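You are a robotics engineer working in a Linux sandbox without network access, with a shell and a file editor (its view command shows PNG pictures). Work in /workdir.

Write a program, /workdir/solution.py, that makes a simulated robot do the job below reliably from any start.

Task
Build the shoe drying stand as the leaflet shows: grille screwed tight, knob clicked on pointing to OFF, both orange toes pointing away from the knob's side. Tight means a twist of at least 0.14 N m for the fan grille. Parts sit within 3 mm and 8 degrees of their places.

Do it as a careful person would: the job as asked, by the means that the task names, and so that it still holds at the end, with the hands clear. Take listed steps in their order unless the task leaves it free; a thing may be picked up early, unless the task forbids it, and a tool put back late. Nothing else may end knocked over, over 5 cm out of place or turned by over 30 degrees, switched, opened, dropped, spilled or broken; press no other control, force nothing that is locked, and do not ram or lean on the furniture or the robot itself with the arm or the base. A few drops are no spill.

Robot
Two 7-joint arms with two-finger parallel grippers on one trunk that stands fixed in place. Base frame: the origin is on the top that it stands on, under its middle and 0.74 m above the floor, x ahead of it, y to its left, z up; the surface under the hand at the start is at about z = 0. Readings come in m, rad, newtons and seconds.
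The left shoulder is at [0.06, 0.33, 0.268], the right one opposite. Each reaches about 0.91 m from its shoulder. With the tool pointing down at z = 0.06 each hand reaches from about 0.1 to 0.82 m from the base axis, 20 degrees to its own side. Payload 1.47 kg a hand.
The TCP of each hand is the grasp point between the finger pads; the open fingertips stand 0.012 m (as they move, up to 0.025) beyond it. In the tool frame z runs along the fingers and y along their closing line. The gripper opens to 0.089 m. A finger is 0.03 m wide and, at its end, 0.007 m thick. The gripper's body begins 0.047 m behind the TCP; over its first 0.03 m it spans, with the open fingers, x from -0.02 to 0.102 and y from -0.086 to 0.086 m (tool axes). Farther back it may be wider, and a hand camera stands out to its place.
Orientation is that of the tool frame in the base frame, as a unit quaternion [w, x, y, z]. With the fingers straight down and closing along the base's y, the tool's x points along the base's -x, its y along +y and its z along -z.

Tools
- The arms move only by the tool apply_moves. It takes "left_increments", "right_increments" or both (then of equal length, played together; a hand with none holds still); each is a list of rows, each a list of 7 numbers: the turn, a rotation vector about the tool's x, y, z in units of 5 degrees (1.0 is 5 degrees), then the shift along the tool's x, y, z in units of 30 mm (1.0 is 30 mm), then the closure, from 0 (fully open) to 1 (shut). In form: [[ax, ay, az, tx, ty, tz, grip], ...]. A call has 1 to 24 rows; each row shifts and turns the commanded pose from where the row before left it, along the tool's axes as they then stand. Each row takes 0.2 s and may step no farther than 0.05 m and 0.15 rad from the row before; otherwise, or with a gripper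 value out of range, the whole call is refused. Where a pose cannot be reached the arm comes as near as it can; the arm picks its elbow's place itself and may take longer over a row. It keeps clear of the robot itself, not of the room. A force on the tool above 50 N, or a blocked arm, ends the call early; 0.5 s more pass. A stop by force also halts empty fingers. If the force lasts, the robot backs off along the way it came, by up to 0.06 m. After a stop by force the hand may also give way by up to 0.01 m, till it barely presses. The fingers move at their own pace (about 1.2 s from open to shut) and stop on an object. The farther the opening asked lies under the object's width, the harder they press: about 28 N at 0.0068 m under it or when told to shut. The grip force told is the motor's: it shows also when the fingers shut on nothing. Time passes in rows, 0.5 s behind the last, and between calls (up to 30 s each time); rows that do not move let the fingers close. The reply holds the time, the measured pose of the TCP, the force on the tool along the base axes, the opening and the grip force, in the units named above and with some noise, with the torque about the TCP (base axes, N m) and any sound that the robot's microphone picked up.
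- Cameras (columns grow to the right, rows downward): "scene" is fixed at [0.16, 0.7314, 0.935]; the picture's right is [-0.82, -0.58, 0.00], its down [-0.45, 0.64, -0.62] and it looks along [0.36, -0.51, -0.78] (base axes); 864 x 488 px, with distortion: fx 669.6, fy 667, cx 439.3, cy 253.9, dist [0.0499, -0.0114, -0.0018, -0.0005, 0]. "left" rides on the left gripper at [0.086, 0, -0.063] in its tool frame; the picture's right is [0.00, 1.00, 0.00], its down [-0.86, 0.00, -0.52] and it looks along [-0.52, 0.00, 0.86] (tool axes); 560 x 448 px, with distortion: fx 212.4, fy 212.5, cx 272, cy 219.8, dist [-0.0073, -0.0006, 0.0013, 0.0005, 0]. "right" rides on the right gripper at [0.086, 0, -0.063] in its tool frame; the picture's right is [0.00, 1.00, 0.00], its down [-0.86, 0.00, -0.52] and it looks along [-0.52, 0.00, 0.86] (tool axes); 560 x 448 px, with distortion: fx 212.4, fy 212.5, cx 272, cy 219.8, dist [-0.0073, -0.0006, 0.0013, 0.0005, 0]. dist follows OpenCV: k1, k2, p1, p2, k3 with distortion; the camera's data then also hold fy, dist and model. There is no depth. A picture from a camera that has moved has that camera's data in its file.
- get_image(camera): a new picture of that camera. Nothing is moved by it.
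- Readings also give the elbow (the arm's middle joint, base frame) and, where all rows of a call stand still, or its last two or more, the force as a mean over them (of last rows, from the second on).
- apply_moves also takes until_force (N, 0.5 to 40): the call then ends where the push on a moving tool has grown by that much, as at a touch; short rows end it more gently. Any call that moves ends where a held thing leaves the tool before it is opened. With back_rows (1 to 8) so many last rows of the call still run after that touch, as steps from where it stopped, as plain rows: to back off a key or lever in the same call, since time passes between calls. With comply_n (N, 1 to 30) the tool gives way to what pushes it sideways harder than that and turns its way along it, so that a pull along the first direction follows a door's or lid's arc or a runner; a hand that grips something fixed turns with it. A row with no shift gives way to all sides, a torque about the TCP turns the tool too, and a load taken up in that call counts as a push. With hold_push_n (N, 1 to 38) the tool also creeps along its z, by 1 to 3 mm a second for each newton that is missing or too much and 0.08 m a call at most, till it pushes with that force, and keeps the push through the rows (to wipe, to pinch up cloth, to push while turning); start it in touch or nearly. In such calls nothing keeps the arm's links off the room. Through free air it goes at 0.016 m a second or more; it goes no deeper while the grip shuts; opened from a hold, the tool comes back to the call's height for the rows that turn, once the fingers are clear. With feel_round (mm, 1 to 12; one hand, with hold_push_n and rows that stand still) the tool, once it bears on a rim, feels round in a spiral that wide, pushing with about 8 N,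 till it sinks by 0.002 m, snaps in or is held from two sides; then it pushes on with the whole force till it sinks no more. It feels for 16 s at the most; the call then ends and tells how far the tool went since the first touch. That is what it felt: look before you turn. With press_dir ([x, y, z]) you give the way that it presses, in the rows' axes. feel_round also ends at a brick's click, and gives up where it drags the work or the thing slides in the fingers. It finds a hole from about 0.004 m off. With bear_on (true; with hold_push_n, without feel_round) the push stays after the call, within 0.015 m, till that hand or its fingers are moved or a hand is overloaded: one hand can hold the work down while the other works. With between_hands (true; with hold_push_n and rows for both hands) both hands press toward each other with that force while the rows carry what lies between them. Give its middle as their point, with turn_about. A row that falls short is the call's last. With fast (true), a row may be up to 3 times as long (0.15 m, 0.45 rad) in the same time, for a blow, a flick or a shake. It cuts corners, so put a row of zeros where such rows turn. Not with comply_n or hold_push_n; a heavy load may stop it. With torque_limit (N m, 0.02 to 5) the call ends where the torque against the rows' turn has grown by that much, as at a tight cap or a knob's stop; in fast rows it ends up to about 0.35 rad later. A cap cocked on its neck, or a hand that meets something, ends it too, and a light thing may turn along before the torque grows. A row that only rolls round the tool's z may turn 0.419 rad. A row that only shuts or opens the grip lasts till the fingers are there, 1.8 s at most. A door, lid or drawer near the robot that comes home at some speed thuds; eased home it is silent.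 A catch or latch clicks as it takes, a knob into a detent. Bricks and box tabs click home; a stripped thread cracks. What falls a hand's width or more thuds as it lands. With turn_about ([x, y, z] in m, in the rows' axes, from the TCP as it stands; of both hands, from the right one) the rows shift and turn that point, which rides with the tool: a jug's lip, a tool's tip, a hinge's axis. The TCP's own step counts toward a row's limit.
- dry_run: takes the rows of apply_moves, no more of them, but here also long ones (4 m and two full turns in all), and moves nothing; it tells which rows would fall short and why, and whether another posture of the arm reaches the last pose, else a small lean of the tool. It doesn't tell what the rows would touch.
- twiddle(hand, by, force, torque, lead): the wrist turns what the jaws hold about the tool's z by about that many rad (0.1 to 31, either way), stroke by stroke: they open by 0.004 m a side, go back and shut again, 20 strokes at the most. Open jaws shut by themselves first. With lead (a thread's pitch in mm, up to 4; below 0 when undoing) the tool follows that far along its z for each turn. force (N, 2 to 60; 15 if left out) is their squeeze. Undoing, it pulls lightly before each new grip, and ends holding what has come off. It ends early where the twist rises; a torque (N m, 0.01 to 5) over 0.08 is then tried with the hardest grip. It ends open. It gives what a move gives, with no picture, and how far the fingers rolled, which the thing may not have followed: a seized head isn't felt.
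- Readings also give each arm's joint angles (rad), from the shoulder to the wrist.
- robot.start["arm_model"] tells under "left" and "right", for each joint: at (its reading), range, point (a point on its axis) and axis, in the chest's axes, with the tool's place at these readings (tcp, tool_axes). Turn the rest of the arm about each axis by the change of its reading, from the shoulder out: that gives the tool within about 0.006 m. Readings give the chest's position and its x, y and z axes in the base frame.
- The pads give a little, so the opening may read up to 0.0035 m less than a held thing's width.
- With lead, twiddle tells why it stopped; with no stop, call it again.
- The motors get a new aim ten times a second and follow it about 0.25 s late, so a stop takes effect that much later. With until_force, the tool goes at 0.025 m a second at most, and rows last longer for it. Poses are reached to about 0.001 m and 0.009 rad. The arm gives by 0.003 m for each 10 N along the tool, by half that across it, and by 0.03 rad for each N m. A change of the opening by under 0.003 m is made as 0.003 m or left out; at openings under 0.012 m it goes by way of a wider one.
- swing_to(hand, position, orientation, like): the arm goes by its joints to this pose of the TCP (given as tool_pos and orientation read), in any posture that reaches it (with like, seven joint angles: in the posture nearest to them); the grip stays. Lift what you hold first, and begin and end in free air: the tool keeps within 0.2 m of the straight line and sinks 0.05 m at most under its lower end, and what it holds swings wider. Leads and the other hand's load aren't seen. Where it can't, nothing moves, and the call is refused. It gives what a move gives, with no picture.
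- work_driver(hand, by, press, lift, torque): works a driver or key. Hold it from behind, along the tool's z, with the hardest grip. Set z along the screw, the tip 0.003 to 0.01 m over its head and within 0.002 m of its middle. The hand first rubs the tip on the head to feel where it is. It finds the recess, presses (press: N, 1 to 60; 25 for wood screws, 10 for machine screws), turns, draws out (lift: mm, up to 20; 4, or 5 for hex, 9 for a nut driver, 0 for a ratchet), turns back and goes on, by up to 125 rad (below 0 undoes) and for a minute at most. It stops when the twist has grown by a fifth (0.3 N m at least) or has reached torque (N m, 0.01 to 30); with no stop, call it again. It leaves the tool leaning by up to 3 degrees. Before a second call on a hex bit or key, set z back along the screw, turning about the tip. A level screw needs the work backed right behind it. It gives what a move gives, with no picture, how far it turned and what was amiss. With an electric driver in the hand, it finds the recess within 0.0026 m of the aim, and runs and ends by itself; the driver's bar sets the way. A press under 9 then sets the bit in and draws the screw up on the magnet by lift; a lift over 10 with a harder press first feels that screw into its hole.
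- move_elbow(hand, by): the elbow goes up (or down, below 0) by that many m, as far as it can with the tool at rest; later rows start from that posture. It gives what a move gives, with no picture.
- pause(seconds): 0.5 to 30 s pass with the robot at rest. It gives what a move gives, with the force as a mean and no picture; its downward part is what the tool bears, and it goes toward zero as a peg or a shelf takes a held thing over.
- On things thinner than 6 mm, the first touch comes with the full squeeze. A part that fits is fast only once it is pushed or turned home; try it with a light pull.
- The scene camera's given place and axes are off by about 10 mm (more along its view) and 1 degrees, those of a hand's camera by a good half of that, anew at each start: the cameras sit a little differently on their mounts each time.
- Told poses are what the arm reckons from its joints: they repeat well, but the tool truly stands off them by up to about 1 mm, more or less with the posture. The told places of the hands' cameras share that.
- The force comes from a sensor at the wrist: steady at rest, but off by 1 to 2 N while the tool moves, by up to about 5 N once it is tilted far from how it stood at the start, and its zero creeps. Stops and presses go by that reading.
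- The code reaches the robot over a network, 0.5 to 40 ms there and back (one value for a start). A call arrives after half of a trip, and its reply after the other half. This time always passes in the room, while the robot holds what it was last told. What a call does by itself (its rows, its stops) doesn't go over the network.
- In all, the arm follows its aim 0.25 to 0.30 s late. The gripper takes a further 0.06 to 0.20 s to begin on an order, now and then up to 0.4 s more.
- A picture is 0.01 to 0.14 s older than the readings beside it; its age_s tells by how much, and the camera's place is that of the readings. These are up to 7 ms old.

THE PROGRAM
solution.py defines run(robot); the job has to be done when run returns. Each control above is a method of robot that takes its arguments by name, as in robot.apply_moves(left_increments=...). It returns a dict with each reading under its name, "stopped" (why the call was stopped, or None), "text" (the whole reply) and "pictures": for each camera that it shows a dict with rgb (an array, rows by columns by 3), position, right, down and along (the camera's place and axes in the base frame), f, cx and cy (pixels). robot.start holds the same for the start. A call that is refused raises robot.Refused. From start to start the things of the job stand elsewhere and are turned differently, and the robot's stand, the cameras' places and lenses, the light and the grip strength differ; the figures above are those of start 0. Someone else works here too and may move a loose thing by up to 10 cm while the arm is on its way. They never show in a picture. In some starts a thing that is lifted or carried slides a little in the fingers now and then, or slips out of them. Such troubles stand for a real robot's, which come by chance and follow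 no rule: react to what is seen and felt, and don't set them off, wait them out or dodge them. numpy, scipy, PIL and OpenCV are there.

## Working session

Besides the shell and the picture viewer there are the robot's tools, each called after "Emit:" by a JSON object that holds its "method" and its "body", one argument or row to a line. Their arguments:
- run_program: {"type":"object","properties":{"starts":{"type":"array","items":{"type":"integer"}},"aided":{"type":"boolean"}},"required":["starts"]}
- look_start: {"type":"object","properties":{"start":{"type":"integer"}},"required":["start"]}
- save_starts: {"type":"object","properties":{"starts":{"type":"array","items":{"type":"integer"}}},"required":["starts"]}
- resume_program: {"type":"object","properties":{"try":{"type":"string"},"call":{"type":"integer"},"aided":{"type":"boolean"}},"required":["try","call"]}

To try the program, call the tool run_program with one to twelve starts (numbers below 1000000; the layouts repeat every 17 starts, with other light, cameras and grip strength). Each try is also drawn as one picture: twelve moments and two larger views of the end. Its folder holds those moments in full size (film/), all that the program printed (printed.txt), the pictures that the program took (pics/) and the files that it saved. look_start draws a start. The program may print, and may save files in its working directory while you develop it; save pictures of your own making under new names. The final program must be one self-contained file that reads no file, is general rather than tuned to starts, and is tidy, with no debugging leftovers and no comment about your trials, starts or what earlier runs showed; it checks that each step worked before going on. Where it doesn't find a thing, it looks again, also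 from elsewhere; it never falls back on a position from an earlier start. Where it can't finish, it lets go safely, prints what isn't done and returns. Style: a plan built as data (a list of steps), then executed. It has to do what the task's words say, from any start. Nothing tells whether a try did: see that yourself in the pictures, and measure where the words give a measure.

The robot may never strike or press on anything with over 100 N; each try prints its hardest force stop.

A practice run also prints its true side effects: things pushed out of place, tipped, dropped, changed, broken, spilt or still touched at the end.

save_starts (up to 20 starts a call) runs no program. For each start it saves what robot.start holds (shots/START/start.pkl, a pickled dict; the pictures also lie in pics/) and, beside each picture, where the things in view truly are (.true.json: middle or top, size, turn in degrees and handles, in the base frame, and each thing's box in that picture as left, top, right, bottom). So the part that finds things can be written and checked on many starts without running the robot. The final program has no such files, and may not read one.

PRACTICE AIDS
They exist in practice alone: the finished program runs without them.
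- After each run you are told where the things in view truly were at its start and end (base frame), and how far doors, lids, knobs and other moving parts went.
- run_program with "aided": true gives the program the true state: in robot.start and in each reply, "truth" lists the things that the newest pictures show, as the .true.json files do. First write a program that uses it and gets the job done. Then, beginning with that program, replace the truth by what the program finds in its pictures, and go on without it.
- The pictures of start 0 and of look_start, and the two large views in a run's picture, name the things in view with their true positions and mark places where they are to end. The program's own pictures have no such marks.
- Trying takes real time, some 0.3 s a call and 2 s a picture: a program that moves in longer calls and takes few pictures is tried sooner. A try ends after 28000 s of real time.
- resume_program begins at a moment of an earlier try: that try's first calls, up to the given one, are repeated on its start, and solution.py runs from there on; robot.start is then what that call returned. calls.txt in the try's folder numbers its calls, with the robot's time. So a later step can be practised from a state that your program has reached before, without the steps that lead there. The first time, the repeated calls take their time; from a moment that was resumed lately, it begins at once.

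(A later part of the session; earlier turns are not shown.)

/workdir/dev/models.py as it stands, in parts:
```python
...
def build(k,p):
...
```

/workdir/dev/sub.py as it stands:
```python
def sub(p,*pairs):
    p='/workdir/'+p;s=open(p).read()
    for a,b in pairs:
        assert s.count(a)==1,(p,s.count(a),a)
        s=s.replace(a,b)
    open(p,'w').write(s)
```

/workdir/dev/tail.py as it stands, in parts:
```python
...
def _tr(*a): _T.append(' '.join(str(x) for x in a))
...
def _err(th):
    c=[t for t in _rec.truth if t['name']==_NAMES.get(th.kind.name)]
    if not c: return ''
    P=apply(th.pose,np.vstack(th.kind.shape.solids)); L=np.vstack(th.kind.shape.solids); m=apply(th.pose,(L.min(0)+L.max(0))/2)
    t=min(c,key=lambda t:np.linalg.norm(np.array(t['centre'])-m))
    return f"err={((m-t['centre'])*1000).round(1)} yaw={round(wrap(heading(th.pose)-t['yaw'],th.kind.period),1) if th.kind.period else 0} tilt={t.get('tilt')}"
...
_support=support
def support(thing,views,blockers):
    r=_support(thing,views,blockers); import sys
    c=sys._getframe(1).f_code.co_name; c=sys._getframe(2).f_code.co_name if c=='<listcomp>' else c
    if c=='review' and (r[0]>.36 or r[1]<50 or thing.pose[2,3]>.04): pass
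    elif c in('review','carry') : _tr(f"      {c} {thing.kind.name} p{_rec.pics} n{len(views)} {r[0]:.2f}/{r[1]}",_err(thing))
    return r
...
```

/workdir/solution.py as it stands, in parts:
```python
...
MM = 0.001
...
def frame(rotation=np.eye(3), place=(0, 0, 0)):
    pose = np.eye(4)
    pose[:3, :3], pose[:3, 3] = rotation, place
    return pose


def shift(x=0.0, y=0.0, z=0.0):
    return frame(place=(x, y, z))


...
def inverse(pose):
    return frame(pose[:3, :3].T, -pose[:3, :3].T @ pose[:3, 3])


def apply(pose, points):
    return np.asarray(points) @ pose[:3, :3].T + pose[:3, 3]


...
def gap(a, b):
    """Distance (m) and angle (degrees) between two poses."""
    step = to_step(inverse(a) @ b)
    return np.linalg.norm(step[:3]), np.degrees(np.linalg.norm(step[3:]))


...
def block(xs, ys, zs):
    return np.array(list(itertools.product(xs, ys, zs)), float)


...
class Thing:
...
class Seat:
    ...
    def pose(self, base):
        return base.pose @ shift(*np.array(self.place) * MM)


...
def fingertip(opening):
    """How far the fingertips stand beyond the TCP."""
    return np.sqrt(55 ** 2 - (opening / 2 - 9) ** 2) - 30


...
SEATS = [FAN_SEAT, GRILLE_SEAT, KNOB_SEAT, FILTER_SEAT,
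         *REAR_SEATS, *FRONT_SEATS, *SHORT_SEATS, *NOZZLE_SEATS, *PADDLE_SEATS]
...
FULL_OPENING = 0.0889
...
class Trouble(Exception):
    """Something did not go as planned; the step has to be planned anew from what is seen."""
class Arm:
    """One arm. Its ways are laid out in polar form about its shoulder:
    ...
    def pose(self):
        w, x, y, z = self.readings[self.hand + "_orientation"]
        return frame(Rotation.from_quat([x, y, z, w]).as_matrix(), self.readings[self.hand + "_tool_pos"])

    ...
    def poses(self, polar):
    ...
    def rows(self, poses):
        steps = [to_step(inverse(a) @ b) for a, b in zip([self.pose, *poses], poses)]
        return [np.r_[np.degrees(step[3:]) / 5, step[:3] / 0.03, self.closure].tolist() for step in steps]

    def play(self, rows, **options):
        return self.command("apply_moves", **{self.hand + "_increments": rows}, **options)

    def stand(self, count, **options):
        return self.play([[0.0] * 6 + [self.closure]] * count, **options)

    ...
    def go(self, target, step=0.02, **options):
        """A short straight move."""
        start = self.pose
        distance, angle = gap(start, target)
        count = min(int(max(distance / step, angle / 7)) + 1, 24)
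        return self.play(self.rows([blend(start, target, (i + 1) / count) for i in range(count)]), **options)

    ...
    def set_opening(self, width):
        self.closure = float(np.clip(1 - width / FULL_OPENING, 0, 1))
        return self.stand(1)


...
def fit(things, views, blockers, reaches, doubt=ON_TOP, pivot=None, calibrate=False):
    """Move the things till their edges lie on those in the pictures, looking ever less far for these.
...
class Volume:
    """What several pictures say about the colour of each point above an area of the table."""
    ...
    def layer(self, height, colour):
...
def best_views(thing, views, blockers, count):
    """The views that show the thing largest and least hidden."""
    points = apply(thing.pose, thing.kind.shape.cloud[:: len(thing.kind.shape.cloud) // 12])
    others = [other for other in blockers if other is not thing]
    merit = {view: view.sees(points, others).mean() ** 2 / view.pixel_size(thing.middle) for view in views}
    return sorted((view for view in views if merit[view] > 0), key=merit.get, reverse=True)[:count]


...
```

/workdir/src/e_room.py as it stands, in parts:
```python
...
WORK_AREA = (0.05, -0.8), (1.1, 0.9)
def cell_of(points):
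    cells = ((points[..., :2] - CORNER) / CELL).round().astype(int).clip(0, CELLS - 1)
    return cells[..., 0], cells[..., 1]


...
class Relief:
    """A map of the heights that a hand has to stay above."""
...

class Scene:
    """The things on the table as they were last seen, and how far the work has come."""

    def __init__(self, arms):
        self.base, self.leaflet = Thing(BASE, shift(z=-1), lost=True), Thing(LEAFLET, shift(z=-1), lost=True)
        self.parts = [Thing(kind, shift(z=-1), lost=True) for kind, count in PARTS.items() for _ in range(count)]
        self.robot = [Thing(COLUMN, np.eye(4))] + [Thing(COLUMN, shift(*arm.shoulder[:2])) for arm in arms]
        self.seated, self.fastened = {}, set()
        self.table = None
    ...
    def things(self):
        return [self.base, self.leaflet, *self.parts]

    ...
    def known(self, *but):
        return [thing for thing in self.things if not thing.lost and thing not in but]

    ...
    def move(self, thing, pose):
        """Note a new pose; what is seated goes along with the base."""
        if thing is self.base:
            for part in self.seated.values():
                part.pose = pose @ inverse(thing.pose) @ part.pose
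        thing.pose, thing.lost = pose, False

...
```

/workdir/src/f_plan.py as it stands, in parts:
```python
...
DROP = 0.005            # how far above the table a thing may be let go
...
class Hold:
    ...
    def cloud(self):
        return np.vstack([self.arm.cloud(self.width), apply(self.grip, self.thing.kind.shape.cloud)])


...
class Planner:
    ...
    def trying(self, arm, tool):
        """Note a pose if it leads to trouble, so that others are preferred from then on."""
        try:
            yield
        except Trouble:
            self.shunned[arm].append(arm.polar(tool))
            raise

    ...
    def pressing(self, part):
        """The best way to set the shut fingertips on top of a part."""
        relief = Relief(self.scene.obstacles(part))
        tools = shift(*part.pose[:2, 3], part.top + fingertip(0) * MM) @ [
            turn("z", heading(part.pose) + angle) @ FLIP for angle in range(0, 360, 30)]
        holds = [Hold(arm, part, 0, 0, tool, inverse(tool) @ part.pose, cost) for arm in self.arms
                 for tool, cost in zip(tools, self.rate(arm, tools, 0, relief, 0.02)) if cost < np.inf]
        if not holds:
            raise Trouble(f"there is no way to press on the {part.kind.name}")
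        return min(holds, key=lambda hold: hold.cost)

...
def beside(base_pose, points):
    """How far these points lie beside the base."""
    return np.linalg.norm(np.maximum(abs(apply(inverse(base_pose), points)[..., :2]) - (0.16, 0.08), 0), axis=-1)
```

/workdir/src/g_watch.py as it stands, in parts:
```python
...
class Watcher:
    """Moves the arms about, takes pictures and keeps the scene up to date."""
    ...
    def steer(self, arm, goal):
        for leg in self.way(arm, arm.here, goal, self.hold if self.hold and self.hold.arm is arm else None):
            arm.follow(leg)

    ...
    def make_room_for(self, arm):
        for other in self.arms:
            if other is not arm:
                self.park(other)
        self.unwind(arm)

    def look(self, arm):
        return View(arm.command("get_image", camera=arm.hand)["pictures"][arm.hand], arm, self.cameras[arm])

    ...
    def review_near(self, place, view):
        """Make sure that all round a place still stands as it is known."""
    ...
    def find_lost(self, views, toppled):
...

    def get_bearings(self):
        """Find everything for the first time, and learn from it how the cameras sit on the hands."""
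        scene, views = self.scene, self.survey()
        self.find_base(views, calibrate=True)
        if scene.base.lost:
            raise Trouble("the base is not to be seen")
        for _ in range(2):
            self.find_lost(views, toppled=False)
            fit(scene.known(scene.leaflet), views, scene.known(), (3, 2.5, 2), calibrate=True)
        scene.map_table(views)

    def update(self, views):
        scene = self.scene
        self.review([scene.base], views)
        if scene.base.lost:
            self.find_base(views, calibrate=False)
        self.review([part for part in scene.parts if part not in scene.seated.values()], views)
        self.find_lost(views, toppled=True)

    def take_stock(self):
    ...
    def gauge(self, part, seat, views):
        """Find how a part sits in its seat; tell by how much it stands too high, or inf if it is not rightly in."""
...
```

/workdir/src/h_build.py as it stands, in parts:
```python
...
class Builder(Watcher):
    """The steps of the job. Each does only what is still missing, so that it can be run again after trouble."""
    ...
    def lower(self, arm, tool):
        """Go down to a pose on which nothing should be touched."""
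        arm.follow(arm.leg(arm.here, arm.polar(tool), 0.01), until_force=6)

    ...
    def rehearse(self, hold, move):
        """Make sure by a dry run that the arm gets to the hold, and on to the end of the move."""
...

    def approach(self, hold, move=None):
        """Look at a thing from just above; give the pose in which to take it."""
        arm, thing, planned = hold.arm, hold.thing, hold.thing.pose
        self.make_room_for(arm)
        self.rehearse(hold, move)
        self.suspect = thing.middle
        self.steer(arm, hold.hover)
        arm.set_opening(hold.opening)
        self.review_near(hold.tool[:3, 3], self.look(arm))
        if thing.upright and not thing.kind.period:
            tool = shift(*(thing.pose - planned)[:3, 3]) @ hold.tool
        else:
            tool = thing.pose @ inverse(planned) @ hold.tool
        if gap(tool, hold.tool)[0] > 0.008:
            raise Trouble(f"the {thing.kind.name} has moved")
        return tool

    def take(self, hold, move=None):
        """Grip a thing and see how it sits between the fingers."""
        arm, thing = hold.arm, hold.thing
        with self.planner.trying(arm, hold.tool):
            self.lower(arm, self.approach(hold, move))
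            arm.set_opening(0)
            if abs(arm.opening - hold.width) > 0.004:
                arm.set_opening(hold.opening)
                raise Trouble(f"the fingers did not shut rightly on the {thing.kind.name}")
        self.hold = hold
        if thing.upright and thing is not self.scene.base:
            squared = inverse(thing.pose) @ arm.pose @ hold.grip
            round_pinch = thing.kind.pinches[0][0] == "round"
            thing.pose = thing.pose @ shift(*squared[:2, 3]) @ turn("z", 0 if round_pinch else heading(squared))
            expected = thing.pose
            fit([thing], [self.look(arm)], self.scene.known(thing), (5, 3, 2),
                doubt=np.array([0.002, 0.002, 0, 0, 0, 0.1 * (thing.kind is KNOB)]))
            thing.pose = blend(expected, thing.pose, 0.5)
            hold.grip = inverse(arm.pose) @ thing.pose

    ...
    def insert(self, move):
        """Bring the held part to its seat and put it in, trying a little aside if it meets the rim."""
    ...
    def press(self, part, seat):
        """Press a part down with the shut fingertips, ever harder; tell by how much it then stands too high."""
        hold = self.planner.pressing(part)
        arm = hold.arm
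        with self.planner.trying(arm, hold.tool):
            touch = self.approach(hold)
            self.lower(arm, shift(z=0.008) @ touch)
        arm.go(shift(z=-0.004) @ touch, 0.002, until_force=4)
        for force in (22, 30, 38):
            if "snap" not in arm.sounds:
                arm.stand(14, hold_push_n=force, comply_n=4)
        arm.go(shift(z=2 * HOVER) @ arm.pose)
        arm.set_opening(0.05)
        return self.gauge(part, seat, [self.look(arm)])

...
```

```bash
cd /workdir && python - <<'EOF'
import sys;sys.path.insert(0,'dev')
from sub import sub
s=open('src/h_build.py').read()
a=s.index("    def approach(self, hold, move=None):")
b=s.index("            arm.set_opening(0)\n")
s=s[:a]+'''    def approach(self, hold, move=None):
        """Look at a thing from just above, and go down to it."""
        arm, thing, planned = hold.arm, hold.thing, hold.thing.pose
        self.make_room_for(arm)
        self.rehearse(hold, move)
        with self.planner.trying(arm, hold.tool):
            self.suspect = thing.middle
            self.steer(arm, hold.hover)
            arm.set_opening(hold.opening)
            self.review_near(hold.tool[:3, 3], self.look(arm))
            if thing.upright and not thing.kind.period:
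                tool = shift(*(thing.pose - planned)[:3, 3]) @ hold.tool
            else:
                tool = thing.pose @ inverse(planned) @ hold.tool
            if gap(tool, hold.tool)[0] > 0.008:
                raise Trouble(f"the {thing.kind.name} has moved")
            self.lower(arm, tool)

    def take(self, hold, move=None):
        """Grip a thing and see how it sits between the fingers."""
        arm, thing = hold.arm, hold.thing
        self.approach(hold, move)
        with self.planner.trying(arm, hold.tool):
'''+s[b:]
open('src/h_build.py','w').write(s)
sub('src/h_build.py',('''        with self.planner.trying(arm, hold.tool):
            touch = self.approach(hold)
            self.lower(arm, shift(z=0.008) @ touch)
        arm.go(shift(z=-0.004) @ touch, 0.002, until_force=4)
''','''        self.approach(hold)
        arm.go(shift(z=-0.012) @ arm.pose, 0.002, until_force=4)
'''))
sub('src/f_plan.py',('''        """The best way to set the shut fingertips on top of a part."""''','''        """The best way to bring the shut fingertips just over the top of a part."""'''),
('part.top + fingertip(0) * MM) @ [','part.top + (fingertip(0) + 8) * MM) @ ['))
sub('src/e_room.py',('''class Scene:''','''def rummage(kind, views, known):
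    """The thing of a kind that lies anyhow, on or against the known ones; and its support."""
    shape, cell, ground = kind.shape, 0.004, Relief(known).heights[..., 0]
    volume = Volume(views, known, WORK_AREA, cell)
    colour = np.dstack([volume.layer(height, kind.colour) for height in np.arange(0, 0.2, cell)]).astype(np.float32)
    blobs = ndimage.uniform_filter(colour, 5)
    peak = np.unravel_index(blobs.argmax(), blobs.shape)
    places = np.r_[volume.corner + np.multiply(peak[:2], cell), 0] + block(range(-10, 11), range(-10, 11), [0]) * cell
    seeds = []
    for rotation in Rotation.random(1500, random_state=0).as_matrix():
        outer, inner = ((points - shape.middle) @ rotation.T for points in (shape.cloud[::6], shape.inner))
        places[:, 2] = 0
        places[:, 2] = (ground[cell_of(places[:, None] + outer)] - outer[:, 2]).max(1) - 0.003
        cells = ((places[:, None] + inner - [*volume.corner, 0]) / cell).round().astype(int)
        scores = colour[tuple(np.moveaxis(cells.clip(0, np.array(colour.shape) - 1), -1, 0))].mean(1)
        seeds.append((scores.max(), frame(rotation, places[scores.argmax()]) @ shift(*-shape.middle)))
    trials = [Thing(kind, pose) for _, pose in sorted(seeds, key=lambda seed: -seed[0])[:30]]
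    views = best_views(trials[0], views, known, 4)
    for trial in trials:
        fit([trial], views, known, (9, 7, 5, 4, 3, 2.5), doubt=ANYHOW, pivot=shift(*trial.middle))
    supports = [support(trial, views, known)[0] for trial in trials]
    return trials[np.argmax(supports)], max(supports)


class Scene:'''))
sub('src/g_watch.py',('''        self.find_lost(views, toppled=True)
''','''        self.find_seated(views)
        self.find_lost(views, toppled=True)
        for part in scene.parts:
            if part.lost:
                found, share = rummage(part.kind, views, scene.known())
                if share > 0.45:
                    scene.move(part, found.pose)
'''),
('''    def get_bearings(self):''','''    def find_seated(self, views):
        """Note the parts that have ended up in a seat after all."""
        scene = self.scene
        for seat, part in itertools.product(SEATS, scene.parts):
            free = seat not in scene.seated and part not in scene.seated.values() and seat.kind is part.kind
            near = np.linalg.norm((part.pose - seat.pose(scene.base))[:2, 3]) < 0.01
            if free and near and (seat.on is None or seat.on in scene.seated):
                if self.gauge(part, seat, views) < (seat.proud + 3) * MM:
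                    scene.seated[seat] = part

    def get_bearings(self):'''))
EOF
cat > dev/inject.py <<'EOF'


# practice only: open the fingers somewhere on the way
import os as _os
_rng=None; _left=[DROPS]
_follow=Arm.follow; _carry=Builder.carry; _plan={}
def _carry2(s,move):
    global _rng
    if _rng is None: _rng=np.random.default_rng(int(abs(s.scene.base.pose[0,3])*1e6)+SEED)
    _plan.clear()
    if move.seat and _left[0]>0 and _rng.random()<CHANCE and (KINDS is None or move.seat.kind.name in KINDS):
        _plan.update(b=s,arm=move.hold.arm,near=_rng.uniform(*NEAR),skip=_rng.integers(0,3),move=move)
    try: return _carry(s,move)
    finally: _plan.clear()
def _follow2(s,waypoints,**o):
    if _plan and _plan['arm'] is s and len(waypoints)>2 and np.ptp(s.poses(waypoints)[:,:2,3],axis=0).max()>.03:
        P=s.poses(waypoints); k=np.flatnonzero(beside(_plan['b'].scene.base.pose,P[:,:3,3])<=max(_plan['near'],0))
        if len(k):
            k=min(k[0]+(_plan['skip'] if _plan['near']<=0 else 0),len(P)-1,20); rows=s.rows(list(P[:k+1])); w=_plan['move'].hold.width
            c=float(1-(w+.008)/FULL_OPENING)
            for r in rows[-2:]: r[6]=c
            s.play(rows+[[0.]*6+[c]]); s.stand(1); _left[0]-=1
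            _tr('### DROP',_plan['move'].seat.name,'at',apply(inverse(_plan['b'].scene.base.pose),s.pose[:3,3]).round(3)); print('drop',_plan['move'].seat.name,end=': '); _plan.clear()
            raise Trouble('injected')
    return _follow(s,waypoints,**o)
Builder.carry=_carry2; Arm.follow=_follow2
_update=Watcher.update; _U=[]
def _update2(s,views):
    sc=s.scene; before=[(t.kind.name,t.pose,t.lost) for t in sc.things]; seated=[(SEATS.index(k),sc.things.index(p)) for k,p in sc.seated.items()]
    _update(s,views)
    _U.append(dict(before=before,seated=seated,after=[(t.pose,t.lost) for t in sc.things],pics=list(range(_rec.pics-len(views)+1,_rec.pics+1)),table=np.packbits(sc.table)))
    _pk.dump(_U,open('updates.pkl','wb'))
    for t,(n,p,l) in zip(sc.things,before):
        if t.lost: _tr('   still lost',n)
        elif l or gap(p,t.pose)[0]>.004: _tr(f'   U{len(_U)-1} found',n,'in base',apply(inverse(sc.base.pose),t.middle).round(3),'tilt',round(np.degrees(np.arccos(np.clip(t.pose[2,2],-1,1)))),f'sup {_support(t,best_views(t,views,sc.known(t),4),sc.known(t))[0]:.2f}',_err(t))
Watcher.update=_update2
EOF
cat > dev/build.sh <<'EOF'
#!/bin/bash
# build.sh | build.sh final | build.sh inject "DROPS=3;CHANCE=.4;NEAR=(-.05,.05);KINDS=None;SEED=0"
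cd /workdir
if [ "$1" = final ]; then cat src/*.py > solution.py
elif [ "$1" = inject ]; then (cat src/*.py dev/tail.py; echo "$2"; cat dev/inject.py) > solution.py
else cat src/*.py dev/tail.py $1 > solution.py; fi
python -m py_compile solution.py && rm -rf __pycache__ && wc -l solution.py
EOF
dev/build.sh inject "DROPS=4;CHANCE=.45;NEAR=(-.06,.03);KINDS=None;SEED=0"
```

```text
2049 solution.py
```

```bash
cd /workdir && python - <<'EOF'
import sys;sys.path.insert(0,'dev')
from sub import sub
sub('src/g_watch.py',('''                    scene.move(part, found.pose)
''','''                    scene.move(part, found.pose)
                    self.find_seated(views)
'''),('near = np.linalg.norm((part.pose - seat','near = part.upright and np.linalg.norm((part.pose - seat'))
EOF
dev/build.sh inject "DROPS=4;CHANCE=.45;NEAR=(-.06,.03);KINDS=None;SEED=0"
```

```text
2050 solution.py
```

Emit:
{"method": "run_program", "body": {
  "starts": [11,12,13,14],
  "aided": true
}}

```text
start 11: the program ran to its end; ended at 393 s after 227 calls; force stops 0; side effects: none; picture: runs/020_start11/film.png
truly, at the start (base frame, m): drying stand base middle [0.752, -0.074, 0.039], turned -2.0 degrees; long air duct middle [0.533, 0.141, 0.048], turned -39.0 degrees; long air duct middle [0.788, -0.252, 0.048], turned 156.0 degrees; long air duct middle [0.458, 0.142, 0.048], turned -54.0 degrees; long air duct middle [0.315, -0.299, 0.048], turned -63.0 degrees; short air duct middle [0.344, 0.168, 0.036], turned 113.0 degrees; shoe nozzle middle [0.583, 0.067, 0.029], turned 65.0 degrees; glove paddle middle [0.499, 0.314, 0.04], turned 83.0 degrees; short air duct middle [0.718, -0.232, 0.036], turned 26.0 degrees; shoe nozzle middle [0.348, -0.028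, 0.029], turned 35.0 degrees; glove paddle middle [0.624, -0.352, 0.04], turned 35.0 degrees; fan wheel middle [0.59, 0.258, 0.017], turned -67.0 degrees; odor filter middle [0.313, -0.157, 0.023], turned -173.0 degrees; fan grille middle [0.45, -0.047, 0.011], turned -23.0 degrees; timer knob middle [0.618, -0.233, 0.009], turned 124.0 degrees
truly, at the end (base frame, m): drying stand base middle [0.568, -0.095, 0.039], turned -10.0 degrees; long air duct middle [0.533, 0.141, 0.048], turned -39.0 degrees; long air duct middle [0.325, 0.075, 0.048], turned -120.0 degrees; long air duct middle [0.458, 0.142, 0.048], turned -54.0 degrees; long air duct middle [0.315, -0.299, 0.048], turned -63.0 degrees; short air duct middle [0.344, 0.168, 0.036], turned 113.0 degrees; shoe nozzle middle [0.402, 0.251, 0.029], turned 90.0 degrees; glove paddle middle [0.499, 0.314, 0.04], turned 83.0 degrees; short air duct middle [0.425, 0.051, 0.036], turned 120.0 degrees; shoe nozzle middle [0.348, -0.028, 0.029], turned 35.0 degrees; glove paddle middle [0.624, -0.352, 0.04], turned 35.0 degrees; fan wheel middle [0.589, -0.05, 0.069], turned -110.0 degrees; odor filter middle [0.313, -0.157, 0.023], turned -173.0 degrees; fan grille middle [0.225, 0.0, 0.011], turned 12.0 degrees; timer knob middle [0.618, -0.233, 0.009], turned 124.0 degrees
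drop fan wheel: Trouble at 'put the fan wheel on its pin': injected
Trouble at 'put the fan wheel on its pin': there is no way to take the fan wheel
Trouble at 'lay out the parts that are hard to get at': there is no way to take the fan wheel
Trouble at 'lay out the parts that are hard to get at': there is no way to take the fan wheel
Trouble at 'lay out the parts that are hard to get at': there is no way to take the fan wheel
Trouble at 'lay out the parts that are hard to get at': there is no way to take the fan wheel
Trouble at 'lay out the parts that are hard to get at': there is no way to take the fan wheel
Trouble at 'lay out the parts that are hard to get at': there is no way to take the fan wheel
Trouble at 'lay out the parts that are hard to get at': there is no way to take the fan wheel
Trouble at 'lay out the parts that are hard to get at': there is no way to take the fan wheel
Not done: lay out the parts that are hard to get at; put the fan wheel on its pin; set the grille on the housing; screw the grille tight; set the knob on its shaft; point the knob to OFF; click the knob on; see that the knob still points to OFF; put the filter in its slot; put the long ducts on the base; put the short ducts on the rear long ducts; put the nozzles on the short ducts, toes away from the knob's side; put the paddles on the front long ducts; check the stand; take the hands away
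CHECK worst 367.3 mm 134 deg; fan wheel [12.9 80.  -0.1] yaw 0 tilt 0; grille [-354.3   66.   -71.1] yaw 0 tilt 0; knob [  3.2 -82.2 -52. ] yaw 134 tilt 0; filter [-168.4  -69.3  -52. ] yaw 17 tilt 0; rear long duct [-13.4 180.3 -52.4] yaw -29 tilt 0; rear long duct [-137.4  180.3  -52.4] yaw -29 tilt 0; front long duct [-138.8  165.2  -52.4] yaw -20 tilt 0; front long duct [-205.4  266.3  -52.4] yaw -29 tilt 0; short duct [-104.2   73.  -131.9] yaw 40 tilt 0; short duct [-228.2   73.  -131.9] yaw 40 tilt 0; nozzle [-166.3  -32.4 -187.1] yaw 45 tilt 0; nozzle [-290.3  -32.4 -187.1] yaw 45 tilt 0; paddle [ 229.8 -203.4 -132. ] yaw 45 tilt 0; paddle [ -30.2 -203.4 -132. ] yaw 45 tilt 0
elbow 0.38 t=393 cpu 46s calls 226 pics 56

start 12: the program ran to its end; ended at 1170 s after 664 calls; force stops 0; side effects: none; picture: runs/020_start12/film.png
truly, at the start (base frame, m): drying stand base middle [0.722, -0.148, 0.039], turned 179.0 degrees; long air duct middle [0.541, 0.109, 0.048], turned 99.0 degrees; long air duct middle [0.361, -0.062, 0.048], turned 72.0 degrees; long air duct middle [0.638, 0.206, 0.048], turned 24.0 degrees; long air duct middle [0.78, -0.309, 0.048], turned -94.0 degrees; short air duct middle [0.283, 0.082, 0.036], turned -40.0 degrees; shoe nozzle middle [0.753, 0.378, 0.029], turned -162.0 degrees; glove paddle middle [0.633, 0.3, 0.04], turned 95.0 degrees; short air duct middle [0.489, -0.188, 0.036], turned -55.0 degrees; shoe nozzle middle [0.459, -0.338, 0.029], turned -122.0 degrees; glove paddle middle [0.271, -0.184, 0.04], turned -96.0 degrees; fan wheel middle [0.479, 0.101, 0.017], turned 81.0 degrees; odor filter middle [0.396, -0.207, 0.023], turned 78.0 degrees; fan grille middle [0.549, 0.01, 0.011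], turned 102.0 degrees; timer knob middle [0.46, -0.069, 0.009], turned 110.0 degrees
truly, at the end (base frame, m): drying stand base middle [0.564, -0.177, 0.039], turned -176.0 degrees; long air duct middle [0.541, 0.109, 0.048], turned 99.0 degrees; long air duct middle [0.361, -0.062, 0.048], turned 72.0 degrees; long air duct middle [0.638, 0.206, 0.048], turned 24.0 degrees; long air duct middle [0.677, -0.374, 0.048], turned -90.0 degrees; short air duct middle [0.283, 0.082, 0.036], turned -40.0 degrees; shoe nozzle middle [0.401, 0.025, 0.029], turned 90.0 degrees; glove paddle middle [0.633, 0.3, 0.04], turned 95.0 degrees; short air duct middle [0.251, -0.023, 0.036], turned -30.0 degrees; shoe nozzle middle [0.459, -0.338, 0.029], turned -122.0 degrees; glove paddle middle [0.271, -0.184, 0.04], turned -96.0 degrees; fan wheel middle [0.561, -0.145, 0.069], turned -80.0 degrees; odor filter middle [0.401, 0.202, 0.023], turned 150.0 degrees; fan grille middle [0.634, -0.279, 0.03], turned -169.0 degrees; timer knob middle [0.46, -0.069, 0.009], turned 110.0 degrees
drop fan wheel: Trouble at 'put the fan wheel on its pin': injected
Trouble at 'lay out the parts that are hard to get at': the fan wheel is not where it was
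Trouble at 'lay out the parts that are hard to get at': the fan wheel is not where it was
Trouble at 'set the grille on the housing': the grille does not sit rightly
Trouble at 'set the grille on the housing': the grille is not where it was
Trouble at 'set the grille on the housing': the grille is not where it was
drop grille: Trouble at 'set the grille on the housing': injected
Trouble at 'set the grille on the housing': there is no way to take the grille
Trouble at 'set the grille on the housing': there is no way to take the grille
Trouble at 'set the grille on the housing': there is no way to take the grille
Trouble at 'set the grille on the housing': there is no way to take the grille
Not done: set the grille on the housing; screw the grille tight; set the knob on its shaft; point the knob to OFF; click the knob on; see that the knob still points to OFF; put the filter in its slot; put the long ducts on the base; put the short ducts on the rear long ducts; put the nozzles on the short ducts, toes away from the knob's side; put the paddles on the front long ducts; check the stand; take the hands away
CHECK worst 445.6 mm 90 deg; grille [-62.7 138.6 -52.1] yaw 0 tilt 90; knob [ 26.2 -70.  -52. ] yaw -74 tilt 0; filter [ 208.2 -353.4  -52. ] yaw -34 tilt 0; rear long duct [-37.  158.4 -52.4] yaw -4 tilt 0; rear long duct [ 132.5 -174.9  -52.4] yaw -22 tilt 0; front long duct [ 31.  244.4 -52.4] yaw -4 tilt 0; front long duct [ 64.5 -88.9 -52.4] yaw -22 tilt 0; short duct [ 363.5 -221.5 -131.9] yaw -34 tilt 0; short duct [ 239.5 -221.5 -131.9] yaw -34 tilt 0; nozzle [ 178.    93.1 -187.1] yaw 54 tilt 0; nozzle [  54.    93.1 -187.1] yaw 54 tilt 0; paddle [ 422.8   26.5 -132. ] yaw 80 tilt 0; paddle [ 162.8   26.5 -132. ] yaw 80 tilt 0
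elbow 0.36 t=1170 cpu 133s calls 663 pics 181

start 13: the program ran to its end; ended at 3701 s after 1786 calls; force stops 0; side effects: none; picture: runs/020_start13/film.png
truly, at the start (base frame, m): drying stand base middle [0.683, -0.03, 0.039], turned -92.0 degrees; long air duct middle [0.853, 0.047, 0.048], turned -122.0 degrees; long air duct middle [0.847, -0.116, 0.048], turned -86.0 degrees; long air duct middle [0.584, 0.355, 0.048], turned 66.0 degrees; long air duct middle [0.844, -0.195, 0.048], turned 136.0 degrees; short air duct middle [0.523, 0.075, 0.036], turned 23.0 degrees; shoe nozzle middle [0.735, 0.375, 0.029], turned -170.0 degrees; glove paddle middle [0.717, 0.229, 0.04], turned -79.0 degrees; short air duct middle [0.918, -0.173, 0.036], turned -106.0 degrees; shoe nozzle middle [0.703, -0.36, 0.029], turned 170.0 degrees; glove paddle middle [0.623, -0.488, 0.04], turned -117.0 degrees; fan wheel middle [0.637, 0.275, 0.017], turned -61.0 degrees; odor filter middle [0.702, -0.262, 0.023], turned 106.0 degrees; fan grille middle [0.542, -0.008, 0.011], turned 160.0 degrees; timer knob middle [0.571, -0.253, 0.009], turned -57.0 degrees
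truly, at the end (base frame, m): drying stand base middle [0.581, -0.005, 0.039], turned -98.0 degrees; long air duct middle [0.524, -0.129, 0.1], turned 172.0 degrees; long air duct middle [0.422, 0.098, 0.017], turned 69.0 degrees; long air duct middle [0.381, -0.075, 0.048], turned -90.0 degrees; long air duct middle [0.558, 0.129, 0.1], turned 172.0 degrees; short air duct middle [0.402, 0.15, 0.036], turned 60.0 degrees; shoe nozzle middle [0.735, 0.375, 0.029], turned -170.0 degrees; glove paddle middle [0.717, 0.229, 0.04], turned -79.0 degrees; short air duct middle [0.575, -0.375, 0.036], turned -90.0 degrees; shoe nozzle middle [0.703, -0.36, 0.029], turned 170.0 degrees; glove paddle middle [0.623, -0.488, 0.04], turned -117.0 degrees; fan wheel middle [0.549, -0.001, 0.069], turned 78.0 degrees; odor filter middle [0.555, 0.071, 0.075], turned 83.0 degrees; fan grille middle [0.549, -0.001, 0.082], turned 88.0 degrees; timer knob middle [0.527, -0.069, 0.061], turned -97.0 degrees
Trouble at 'lay out the parts that are hard to get at': the fingers did not shut rightly on the short duct
drop fan wheel: Trouble at 'put the fan wheel on its pin': injected
drop grille: Trouble at 'set the grille on the housing': injected
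drop front long duct: Trouble at 'put the long ducts on the base': injected
drop rear long duct: Trouble at 'put the long ducts on the base': injected
Trouble at 'find the base and all parts': the long duct is not to be seen
Trouble at 'find the base and all parts': the long duct is not to be seen
Trouble at 'find the base and all parts': the long duct is not to be seen
Trouble at 'put the long ducts on the base': the long duct is not where it was
Trouble at 'find the base and all parts': the long duct is not to be seen
Trouble at 'put the long ducts on the base': the base is not where it was
Trouble at 'put the long ducts on the base': the rear long duct does not go in
Trouble at 'put the long ducts on the base': the long duct is not where it was
Trouble at 'put the long ducts on the base': the rear long duct does not go in
Trouble at 'put the long ducts on the base': the rear long duct does not go in
Trouble at 'put the long ducts on the base': the rear long duct does not go in
Not done: put the long ducts on the base; put the short ducts on the rear long ducts; put the nozzles on the short ducts, toes away from the knob's side; put the paddles on the front long ducts; check the stand; take the hands away
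CHECK worst 396.0 mm 92 deg; rear long duct [-67.5 -87.4  -0.4] yaw 0 tilt 0; rear long duct [ 68.7 -85.2  -0.4] yaw 0 tilt 0; short duct [ -66.6 -244.8 -131.9] yaw -22 tilt 0; short duct [ 305.2   -0.4 -131.9] yaw 8 tilt 0; nozzle [-335.7   39.4 -187.1] yaw -72 tilt 0; nozzle [ 272.6  110.  -187.1] yaw -92 tilt 0; paddle [-120.7  142.1 -132. ] yaw 19 tilt 0; paddle [ 342.5  148.8 -132. ] yaw -19 tilt 0
elbow 0.23 t=3701 cpu 532s calls 1785 pics 470

start 14: the program ran to its end; ended at 552 s after 366 calls; force stops 0; side effects: none; picture: runs/020_start14/film.png
truly, at the start (base frame, m): drying stand base middle [0.693, -0.014, 0.039], turned -89.0 degrees; long air duct middle [0.664, 0.238, 0.048], turned 53.0 degrees; long air duct middle [0.57, -0.436, 0.048], turned 42.0 degrees; long air duct middle [0.716, 0.327, 0.048], turned 65.0 degrees; long air duct middle [0.695, -0.226, 0.048], turned 139.0 degrees; short air duct middle [0.558, 0.354, 0.036], turned -49.0 degrees; shoe nozzle middle [0.552, -0.154, 0.029], turned -165.0 degrees; glove paddle middle [0.518, 0.18, 0.04], turned 152.0 degrees; short air duct middle [0.496, -0.348, 0.036], turned 59.0 degrees; shoe nozzle middle [0.835, -0.051, 0.029], turned -29.0 degrees; glove paddle middle [0.479, -0.222, 0.04], turned 69.0 degrees; fan wheel middle [0.543, 0.285, 0.017], turned 87.0 degrees; odor filter middle [0.578, 0.19, 0.023], turned -17.0 degrees; fan grille middle [0.476, 0.073, 0.011], turned -20.0 degrees; timer knob middle [0.568, 0.041, 0.009], turned 121.0 degrees
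truly, at the end (base frame, m): drying stand base middle [0.586, 0.003, 0.039], turned -83.0 degrees; long air duct middle [0.664, 0.238, 0.048], turned 53.0 degrees; long air duct middle [0.57, -0.436, 0.048], turned 42.0 degrees; long air duct middle [0.716, 0.327, 0.048], turned 65.0 degrees; long air duct middle [0.695, -0.226, 0.048], turned 139.0 degrees; short air duct middle [0.558, 0.354, 0.036], turned -49.0 degrees; shoe nozzle middle [0.4, -0.125, 0.029], turned 120.0 degrees; glove paddle middle [0.401, 0.201, 0.04], turned 150.0 degrees; short air duct middle [0.496, -0.348, 0.036], turned 59.0 degrees; shoe nozzle middle [0.35, -0.049, 0.029], turned -60.0 degrees; glove paddle middle [0.479, -0.222, 0.04], turned 69.0 degrees; fan wheel middle [0.554, 0.0, 0.069], turned 140.0 degrees; odor filter middle [0.348, 0.024, 0.023], turned -61.0 degrees; fan grille middle [0.5, -0.576, 0.03], turned 60.0 degrees; timer knob middle [0.425, -0.025, 0.009], turned 92.0 degrees
Trouble at 'have the base within reach': the base is not where it was
drop grille: Trouble at 'set the grille on the housing': injected
Trouble at 'set the grille on the housing': the right arm fell short
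Trouble at 'set the grille on the housing': the grille is not where it was
Trouble at 'set the grille on the housing': the grille is not where it was
Trouble at 'set the grille on the housing': the grille is not where it was
Trouble at 'set the grille on the housing': the grille is not where it was
Trouble at 'set the grille on the housing': the grille is not where it was
Trouble at 'set the grille on the housing': the grille is not where it was
Not done: set the grille on the housing; screw the grille tight; set the knob on its shaft; point the knob to OFF; click the knob on; see that the knob still points to OFF; put the filter in its slot; put the long ducts on the base; put the short ducts on the rear long ducts; put the nozzles on the short ducts, toes away from the knob's side; put the paddles on the front long ducts; check the stand; take the hands away
CHECK worst 580.0 mm 175 deg; grille [ 564.2 -123.9  -52.1] yaw 0 tilt 90; knob [ -61.8 -118.2  -52. ] yaw 175 tilt 0; filter [  22.2 -197.7  -52. ] yaw 22 tilt 0; rear long duct [-161.7   60.1  -52.4] yaw -44 tilt 0; rear long duct [178.6  34.3 -52.4] yaw 42 tilt 0; front long duct [-93.7 146.1 -52.4] yaw -44 tilt 0; front long duct [110.6 120.3 -52.4] yaw 42 tilt 0; short duct [-289.8  -31.  -131.9] yaw 34 tilt 0; short duct [ 275.4 -178.1 -131.9] yaw -38 tilt 0; nozzle [ 166.4 -260.4 -187.1] yaw -157 tilt 0; nozzle [  42.4 -260.4 -187.1] yaw -157 tilt 0; paddle [ -89.1 -119.5 -132. ] yaw 53 tilt 0; paddle [  80.3  -93.6 -132. ] yaw -28 tilt 0
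elbow 0.30 t=552 cpu 44s calls 365 pics 86
```

```bash
cd /workdir && for s in 11 12 14; do echo "== $s"; sed -n '/### DROP/,$p' runs/020_start$s/trace.txt | grep -E "DROP|TROUBLE|found|lost|TAKE|SETDOWN|INSERT|gauge " | cut -c1-150 | uniq | head -${N:-32}; done
```

```text
== 11
### DROP fan wheel at [0.007 0.007 0.165]
!!! TROUBLE #146 p34 injected
   U0 found paddle in base [-0.142  0.394  0.04 ] tilt 0 sup 0.61 err=[-1.3  4.8  0. ] yaw=0.3 tilt=0
   still lost fan wheel
   U1 found paddle in base [-0.14   0.391  0.04 ] tilt 0 sup 0.81 err=[-0.1  0.9  0. ] yaw=-1.1 tilt=0
   U1 found fan wheel in base [0.007 0.043 0.044] tilt 140 sup 0.67 err=[ -7.7  -3.5 -25.5] yaw=0 tilt=0
TAKE #203 t=340.5 nozzle left [  0.6  -26.67   0.05  -0.    -0.     1.43] cost 0.0
  SETDOWN [  0.36 -12.82   0.05  -0.    -0.    12.82]
    regauge p55 sup=0.55  err=[-1.5 -0.8  0.2] yaw=0.2 tilt=0
!!! TROUBLE #224 p56 there is no way to take the fan wheel
== 12
### DROP fan wheel at [ 0.002 -0.086  0.165]
!!! TROUBLE #159 p36 injected
   still lost fan wheel
   U1 found grille in base [ 0.001 -0.192  0.011] tilt 0 sup 0.45 err=[ 1.2 -0.9  0.1] yaw=0 tilt=0
   U1 found fan wheel in base [ 0.003 -0.152  0.02 ] tilt 98 sup 0.36 err=[10.9 12.3 -6.4] yaw=0 tilt=36
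TAKE #210 t=351.6 grille left [  0.58 -32.75   0.03  -6.72  -7.4  -42.25] cost 0.2
!!! TROUBLE #218 p55 the fan wheel is not where it was
   still lost fan wheel
   U5 found fan wheel in base [-0.009 -0.12   0.015] tilt 123 sup 0.41 err=[ 25.6 -21.6 -10.7] yaw=0 tilt=36
TAKE #292 t=529.8 grille right [  0.6   34.98   0.03  -0.     0.   -79.98] cost 0.2
!!! TROUBLE #300 p82 the fan wheel is not where it was
   still lost fan wheel
   U7 found fan wheel in base [ 0.015 -0.141  0.026] tilt 38 sup 0.49 err=[0.5 0.4 0.3] yaw=0 tilt=36
TAKE #350 t=644.5 fan wheel right [  0.55  30.21   0.05  13.77 -14.5   43.52] cost 0.4
  SETDOWN [  0.6   49.73   0.05 -12.81  12.4   45.93]
    regauge p102 sup=0.55 SLID [ 1.5  0.  -1.1  0.  -6.   0. ] err=[ 0.2 -3.2  1.8] yaw=0 tilt=2
TAKE #371 t=680.8 fan wheel right [ 0.6  49.52  0.05 -0.   -0.   70.48] cost 0.0
  INSERT fan wheel [ 0.53 19.91  0.1   0.08 -0.09 11.16] home z=0.0998
    regauge p106 sup=0.47  err=[-1.2 -1.4  0.4] yaw=0 tilt=0
    gauge fan wheel p107 1.8 sup=0.91 err=[ 0.4 -0.8  1.9] yaw=0 tilt=0
TAKE #396 t=707.5 grille right [ 0.6  35.09  0.03 -0.   -0.    9.91] cost 0.6
  INSERT grille [ 0.53 20.14  0.1   0.11 -0.02 13.31] home z=0.0983
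    regauge p110 sup=0.49  err=[-1.3 -1.  -0.2] yaw=0 tilt=0
    gauge grille p111 inf sup=0.09 err=[ -9.2 -11.8   0.6] yaw=0 tilt=42
!!! TROUBLE #417 p111 the grille does not sit rightly
    gauge grille p115 inf sup=0.11 err=[ -8.1 -10.5   1.2] yaw=0 tilt=42
   still lost grille
    gauge grille p129 inf sup=0.11 err=[ -7.4 -10.4   1.4] yaw=0 tilt=42
   U9 found grille in base [-0.009 -0.042  0.081] tilt 139 sup 0.91 err=[ 0.2 -0.2  1.3] yaw=0 tilt=42
TAKE #469 t=828.3 grille right [  0.54  20.51   0.09  10.25 -17.17  30.84] cost 1.4
  SETDOWN [  0.47 -21.07   0.04   3.47  29.08  -9.24]
    regauge p131 sup=0.65 SLID [ 0.4  0.  -0.9  0.  -3.2 -0. ] err=[ 0.5 -1.1  2.3] yaw=0 tilt=91
== 14
### DROP grille at [-0.066 -0.097  0.146]
!!! TROUBLE #241 p53 injected
   U1 found grille in base [-0.071 -0.18   0.011] tilt 180 sup 0.65 err=[ 0.5 -0.2  0.1] yaw=0 tilt=180
TAKE #251 t=362.8 grille right [  0.51  48.75   0.04 -22.55 -19.78 131.25] cost 3.9
  SETDOWN [  0.48 -29.07   0.04  -0.54 -60.    -1.34]
!!! TROUBLE #267 p58 the right arm fell short
  SETDOWN [  0.48 -29.07   0.04  -0.54 -60.    -1.34]
    regauge p59 sup=0.66  err=[ 0.4  0.1 -0.9] yaw=0 tilt=89
TAKE #276 t=413.0 grille right [  0.51 -29.29   0.04   0.54  30.    -1.03] cost 0.4
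!!! TROUBLE #285 p61 the grille is not where it was
   U2 found base in base [0.    0.    0.039] tilt 0 sup 0.49 err=[ 4.7 -4.5  0. ] yaw=-1.6 tilt=0
   U2 found grille in base [ 0.563 -0.144  0.03 ] tilt 90 sup 0.71 err=[ 0.2 -0.   0.1] yaw=0 tilt=90
   U2 found fan wheel in base [-0.    -0.032  0.07 ] tilt 0 sup 0.00 err=[ 5.1 -4.3  1.3] yaw=0 tilt=0
TAKE #294 t=442.0 grille right [  0.52 -29.23   0.04   0.67  29.99  -1.28] cost 2.9
!!! TROUBLE #300 p66 the grille is not where it was
   U3 found grille in base [ 0.562 -0.143  0.03 ] tilt 90 sup 0.71 err=[ 0.1 -0.   0.1] yaw=0 tilt=90
TAKE #309 t=464.2 grille right [  0.52 -29.25   0.05   0.83  39.99  -1.19] cost 5.3
!!! TROUBLE #315 p71 the grille is not where it was
   U4 found grille in base [ 0.562 -0.145  0.03 ] tilt 90 sup 0.70 err=[ 0.2 -0.2  0.1] yaw=0 tilt=90
TAKE #324 t=486.2 grille right [  0.52 -29.24   0.04   0.55  29.99  -1.06] cost 7.2
!!! TROUBLE #330 p76 the grille is not where it was
   U5 found grille in base [ 0.562 -0.143  0.03 ] tilt 90 sup 0.71 err=[ 0.2 -0.2  0.1] yaw=0 tilt=90
TAKE #339 t=508.7 grille right [  0.52 -29.26   0.05   0.82  39.99  -1.18] cost 9.6
!!! TROUBLE #348 p81 the grille is not where it was
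   U6 found grille in base [ 0.563 -0.142  0.03 ] tilt 90 sup 0.69 err=[ 0.3 -0.2  0.1] yaw=0 tilt=90
TAKE #357 t=541.0 grille right [  0.52 -29.24   0.04   0.67  29.99  -1.28] cost 11.4
!!! TROUBLE #363 p86 the grille is not where it was
```

```bash
cd /workdir && grep -B4 -A3 "did not shut" runs/020_start13/trace.txt | cut -c1-150 | head -12;  sed -n '/### DROP/,$p' runs/020_start13/trace.txt | grep -E "DROP|TROUBLE|found|lost|SETDOWN" | cut -c1-130 | uniq -c | head -40;  grep -B4 -A6 "base is not" runs/020_start14/trace.txt | cut -c1-150
```

```text
  SETDOWN [  0.48  56.79   0.08   1.5  -30.03   3.26]
    regauge p37 sup=0.59  err=[ 0.1 -0.7  0.4] yaw=0.1 tilt=0
    #163 r {'until_force': 3} z=0.0807 F=[0.6, 0.3, 0.3] M=[-0.01, 0.02, 0.01] w=0.034 force
TAKE #166 t=268.0 short duct right [  0.86  10.46   0.05 -10.45 -48.9  -12.07] cost 3.1
!!! TROUBLE #175 p39 the fingers did not shut rightly on the short duct
LOOK AT [ 0.92 -0.17  0.04]
      review grille p43 n1 0.35/138 
TAKE #187 t=299.8 short duct right [  0.86  10.7    0.06 -26.3  -53.93 -25.99] cost 4.6
      1 ### DROP fan wheel at [-0.139  0.013  0.166]
      1 !!! TROUBLE #221 p49 injected
      1    U1 found fan wheel in base [-0.255 -0.043  0.017] tilt 0 sup 0.63 err=[-0.3  0.4  0.1] yaw=0 tilt=0
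      1 ### DROP grille at [ 0.009 -0.068  0.145]
      1 !!! TROUBLE #270 p59 injected
      1    U2 found grille in base [ 0.036 -0.193  0.011] tilt 180 sup 0.59 err=[-0.2 -0.3  0.1] yaw=0 tilt=180
      1   SETDOWN [  0.48 -28.08   0.04   4.36  29.89  -0.92]
      1   SETDOWN [  0.48 -27.8    0.03  -6.65  29.25  12.8 ]
      1 ### DROP front long duct at [-0.052 -0.06   0.201]
      1 !!! TROUBLE #442 p91 injected
      1    U3 found long duct in base [ 0.104 -0.342  0.021] tilt 98 sup 0.51 err=[ -96.9 -139.4  -26.9] yaw=29.7 tilt=0
      1 ### DROP rear long duct at [-0.062  0.046  0.2  ]
      1 !!! TROUBLE #512 p105 injected
      1    still lost long duct
      1    U5 found long duct in base [-0.117  0.042  0.09 ] tilt 179 sup 0.55 err=[-0.   0.9 -9.7] yaw=2.4 tilt=0
      5    still lost long duct
      1    U10 found long duct in base [-0.11   0.042  0.09 ] tilt 179 sup 0.66 err=[ 0.4 -3.8 -9.7] yaw=-0.7 tilt=0
      1    U10 found long duct in base [-0.131 -0.04   0.101] tilt 0 sup 0.82 err=[0.4 2.6 0.8] yaw=1.2 tilt=0
      4    still lost long duct
      1 !!! TROUBLE #637 p155 the long duct is not to be seen
      1    U14 found paddle in base [-0.25   0.105  0.04 ] tilt 0 sup 0.74 err=[0.4 0.5 0. ] yaw=-0.1 tilt=0
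      5    still lost long duct
      1    U19 found long duct in base [-0.11   0.042  0.09 ] tilt 179 sup 0.66 err=[ 0.2 -4.  -9.7] yaw=-0.9 tilt=0
      1    U19 found long duct in base [-0.131 -0.04   0.101] tilt 0 sup 0.82 err=[0.2 2.3 0.8] yaw=1.3 tilt=0
      3    still lost long duct
      1    U22 found paddle in base [-0.256  0.106  0.04 ] tilt 0 sup 0.64 err=[1.  5.4 0. ] yaw=-0.3 tilt=0
      1    still lost long duct
      1 !!! TROUBLE #757 p201 the long duct is not to be seen
      1    U23 found paddle in base [-0.251  0.106  0.04 ] tilt 0 sup 0.72 err=[0.6 0.8 0. ] yaw=0.3 tilt=0
      9    still lost long duct
      1 !!! TROUBLE #877 p247 the long duct is not to be seen
      1    U32 found paddle in base [-0.251  0.106  0.04 ] tilt 0 sup 0.75 err=[0.8 0.8 0. ] yaw=0.1 tilt=0
      5    still lost long duct
      1    U37 found long duct in base [-0.111  0.042  0.09 ] tilt 179 sup 0.65 err=[ 0.2 -3.7 -9.7] yaw=-1.0 tilt=0
      1    U37 found long duct in base [-0.131 -0.04   0.101] tilt 0 sup 0.82 err=[0.3 2.4 0.8] yaw=1.2 tilt=0
      1    U37 found long duct in base [-0.316 -0.388  0.028] tilt 87 sup 0.50 err=[-184.8  261.6   11.4] yaw=15.7 tilt=90
      1   SETDOWN [  0.47 -51.39   0.02  -8.85 -58.47  -8.61]
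      1 !!! TROUBLE #995 p285 the long duct is not where it was
      1    still lost base
      1    still lost long duct
    regauge p17 sup=0.79  err=[-0.1 -0.3 -0.1] yaw=0.1 tilt=0
    #54 r {'until_force': 3} z=0.0511 F=[0.3, 0.0, 0.3] M=[0.0, 0.03, 0.0] w=0.0339 force
TAKE #57 t=95.2 knob right [  0.62  36.33   0.03  -7.28 -18.63 -21.33] cost 0.2
      review base p19 n1 0.28/596 err=[  1.3 -59.6  -0. ] yaw=0.3 tilt=0
!!! TROUBLE #64 p19 the base is not where it was
LOOK AT [ 0.7  -0.01  0.04]
      review base p23 n4 0.24/2489 err=[  1.2 -58.9  -0. ] yaw=0.2 tilt=0
   U0 found base in base [-0.    -0.     0.039] tilt 0 sup 0.76 err=[ 0.8  0.4 -0. ] yaw=0.3 tilt=0
TAKE #73 t=117.7 paddle left [  0.48 -17.99   0.07  -0.     0.   -10.32] cost 0.0
    held p25 w=0.016 err=[ 0.2 -0.8  0. ] yaw=0.1 tilt=0 grip [-0.2  0.2 72.2]
  SETDOWN [  0.36 -20.9    0.07   0.03  -0.34  -9.1 ]
```

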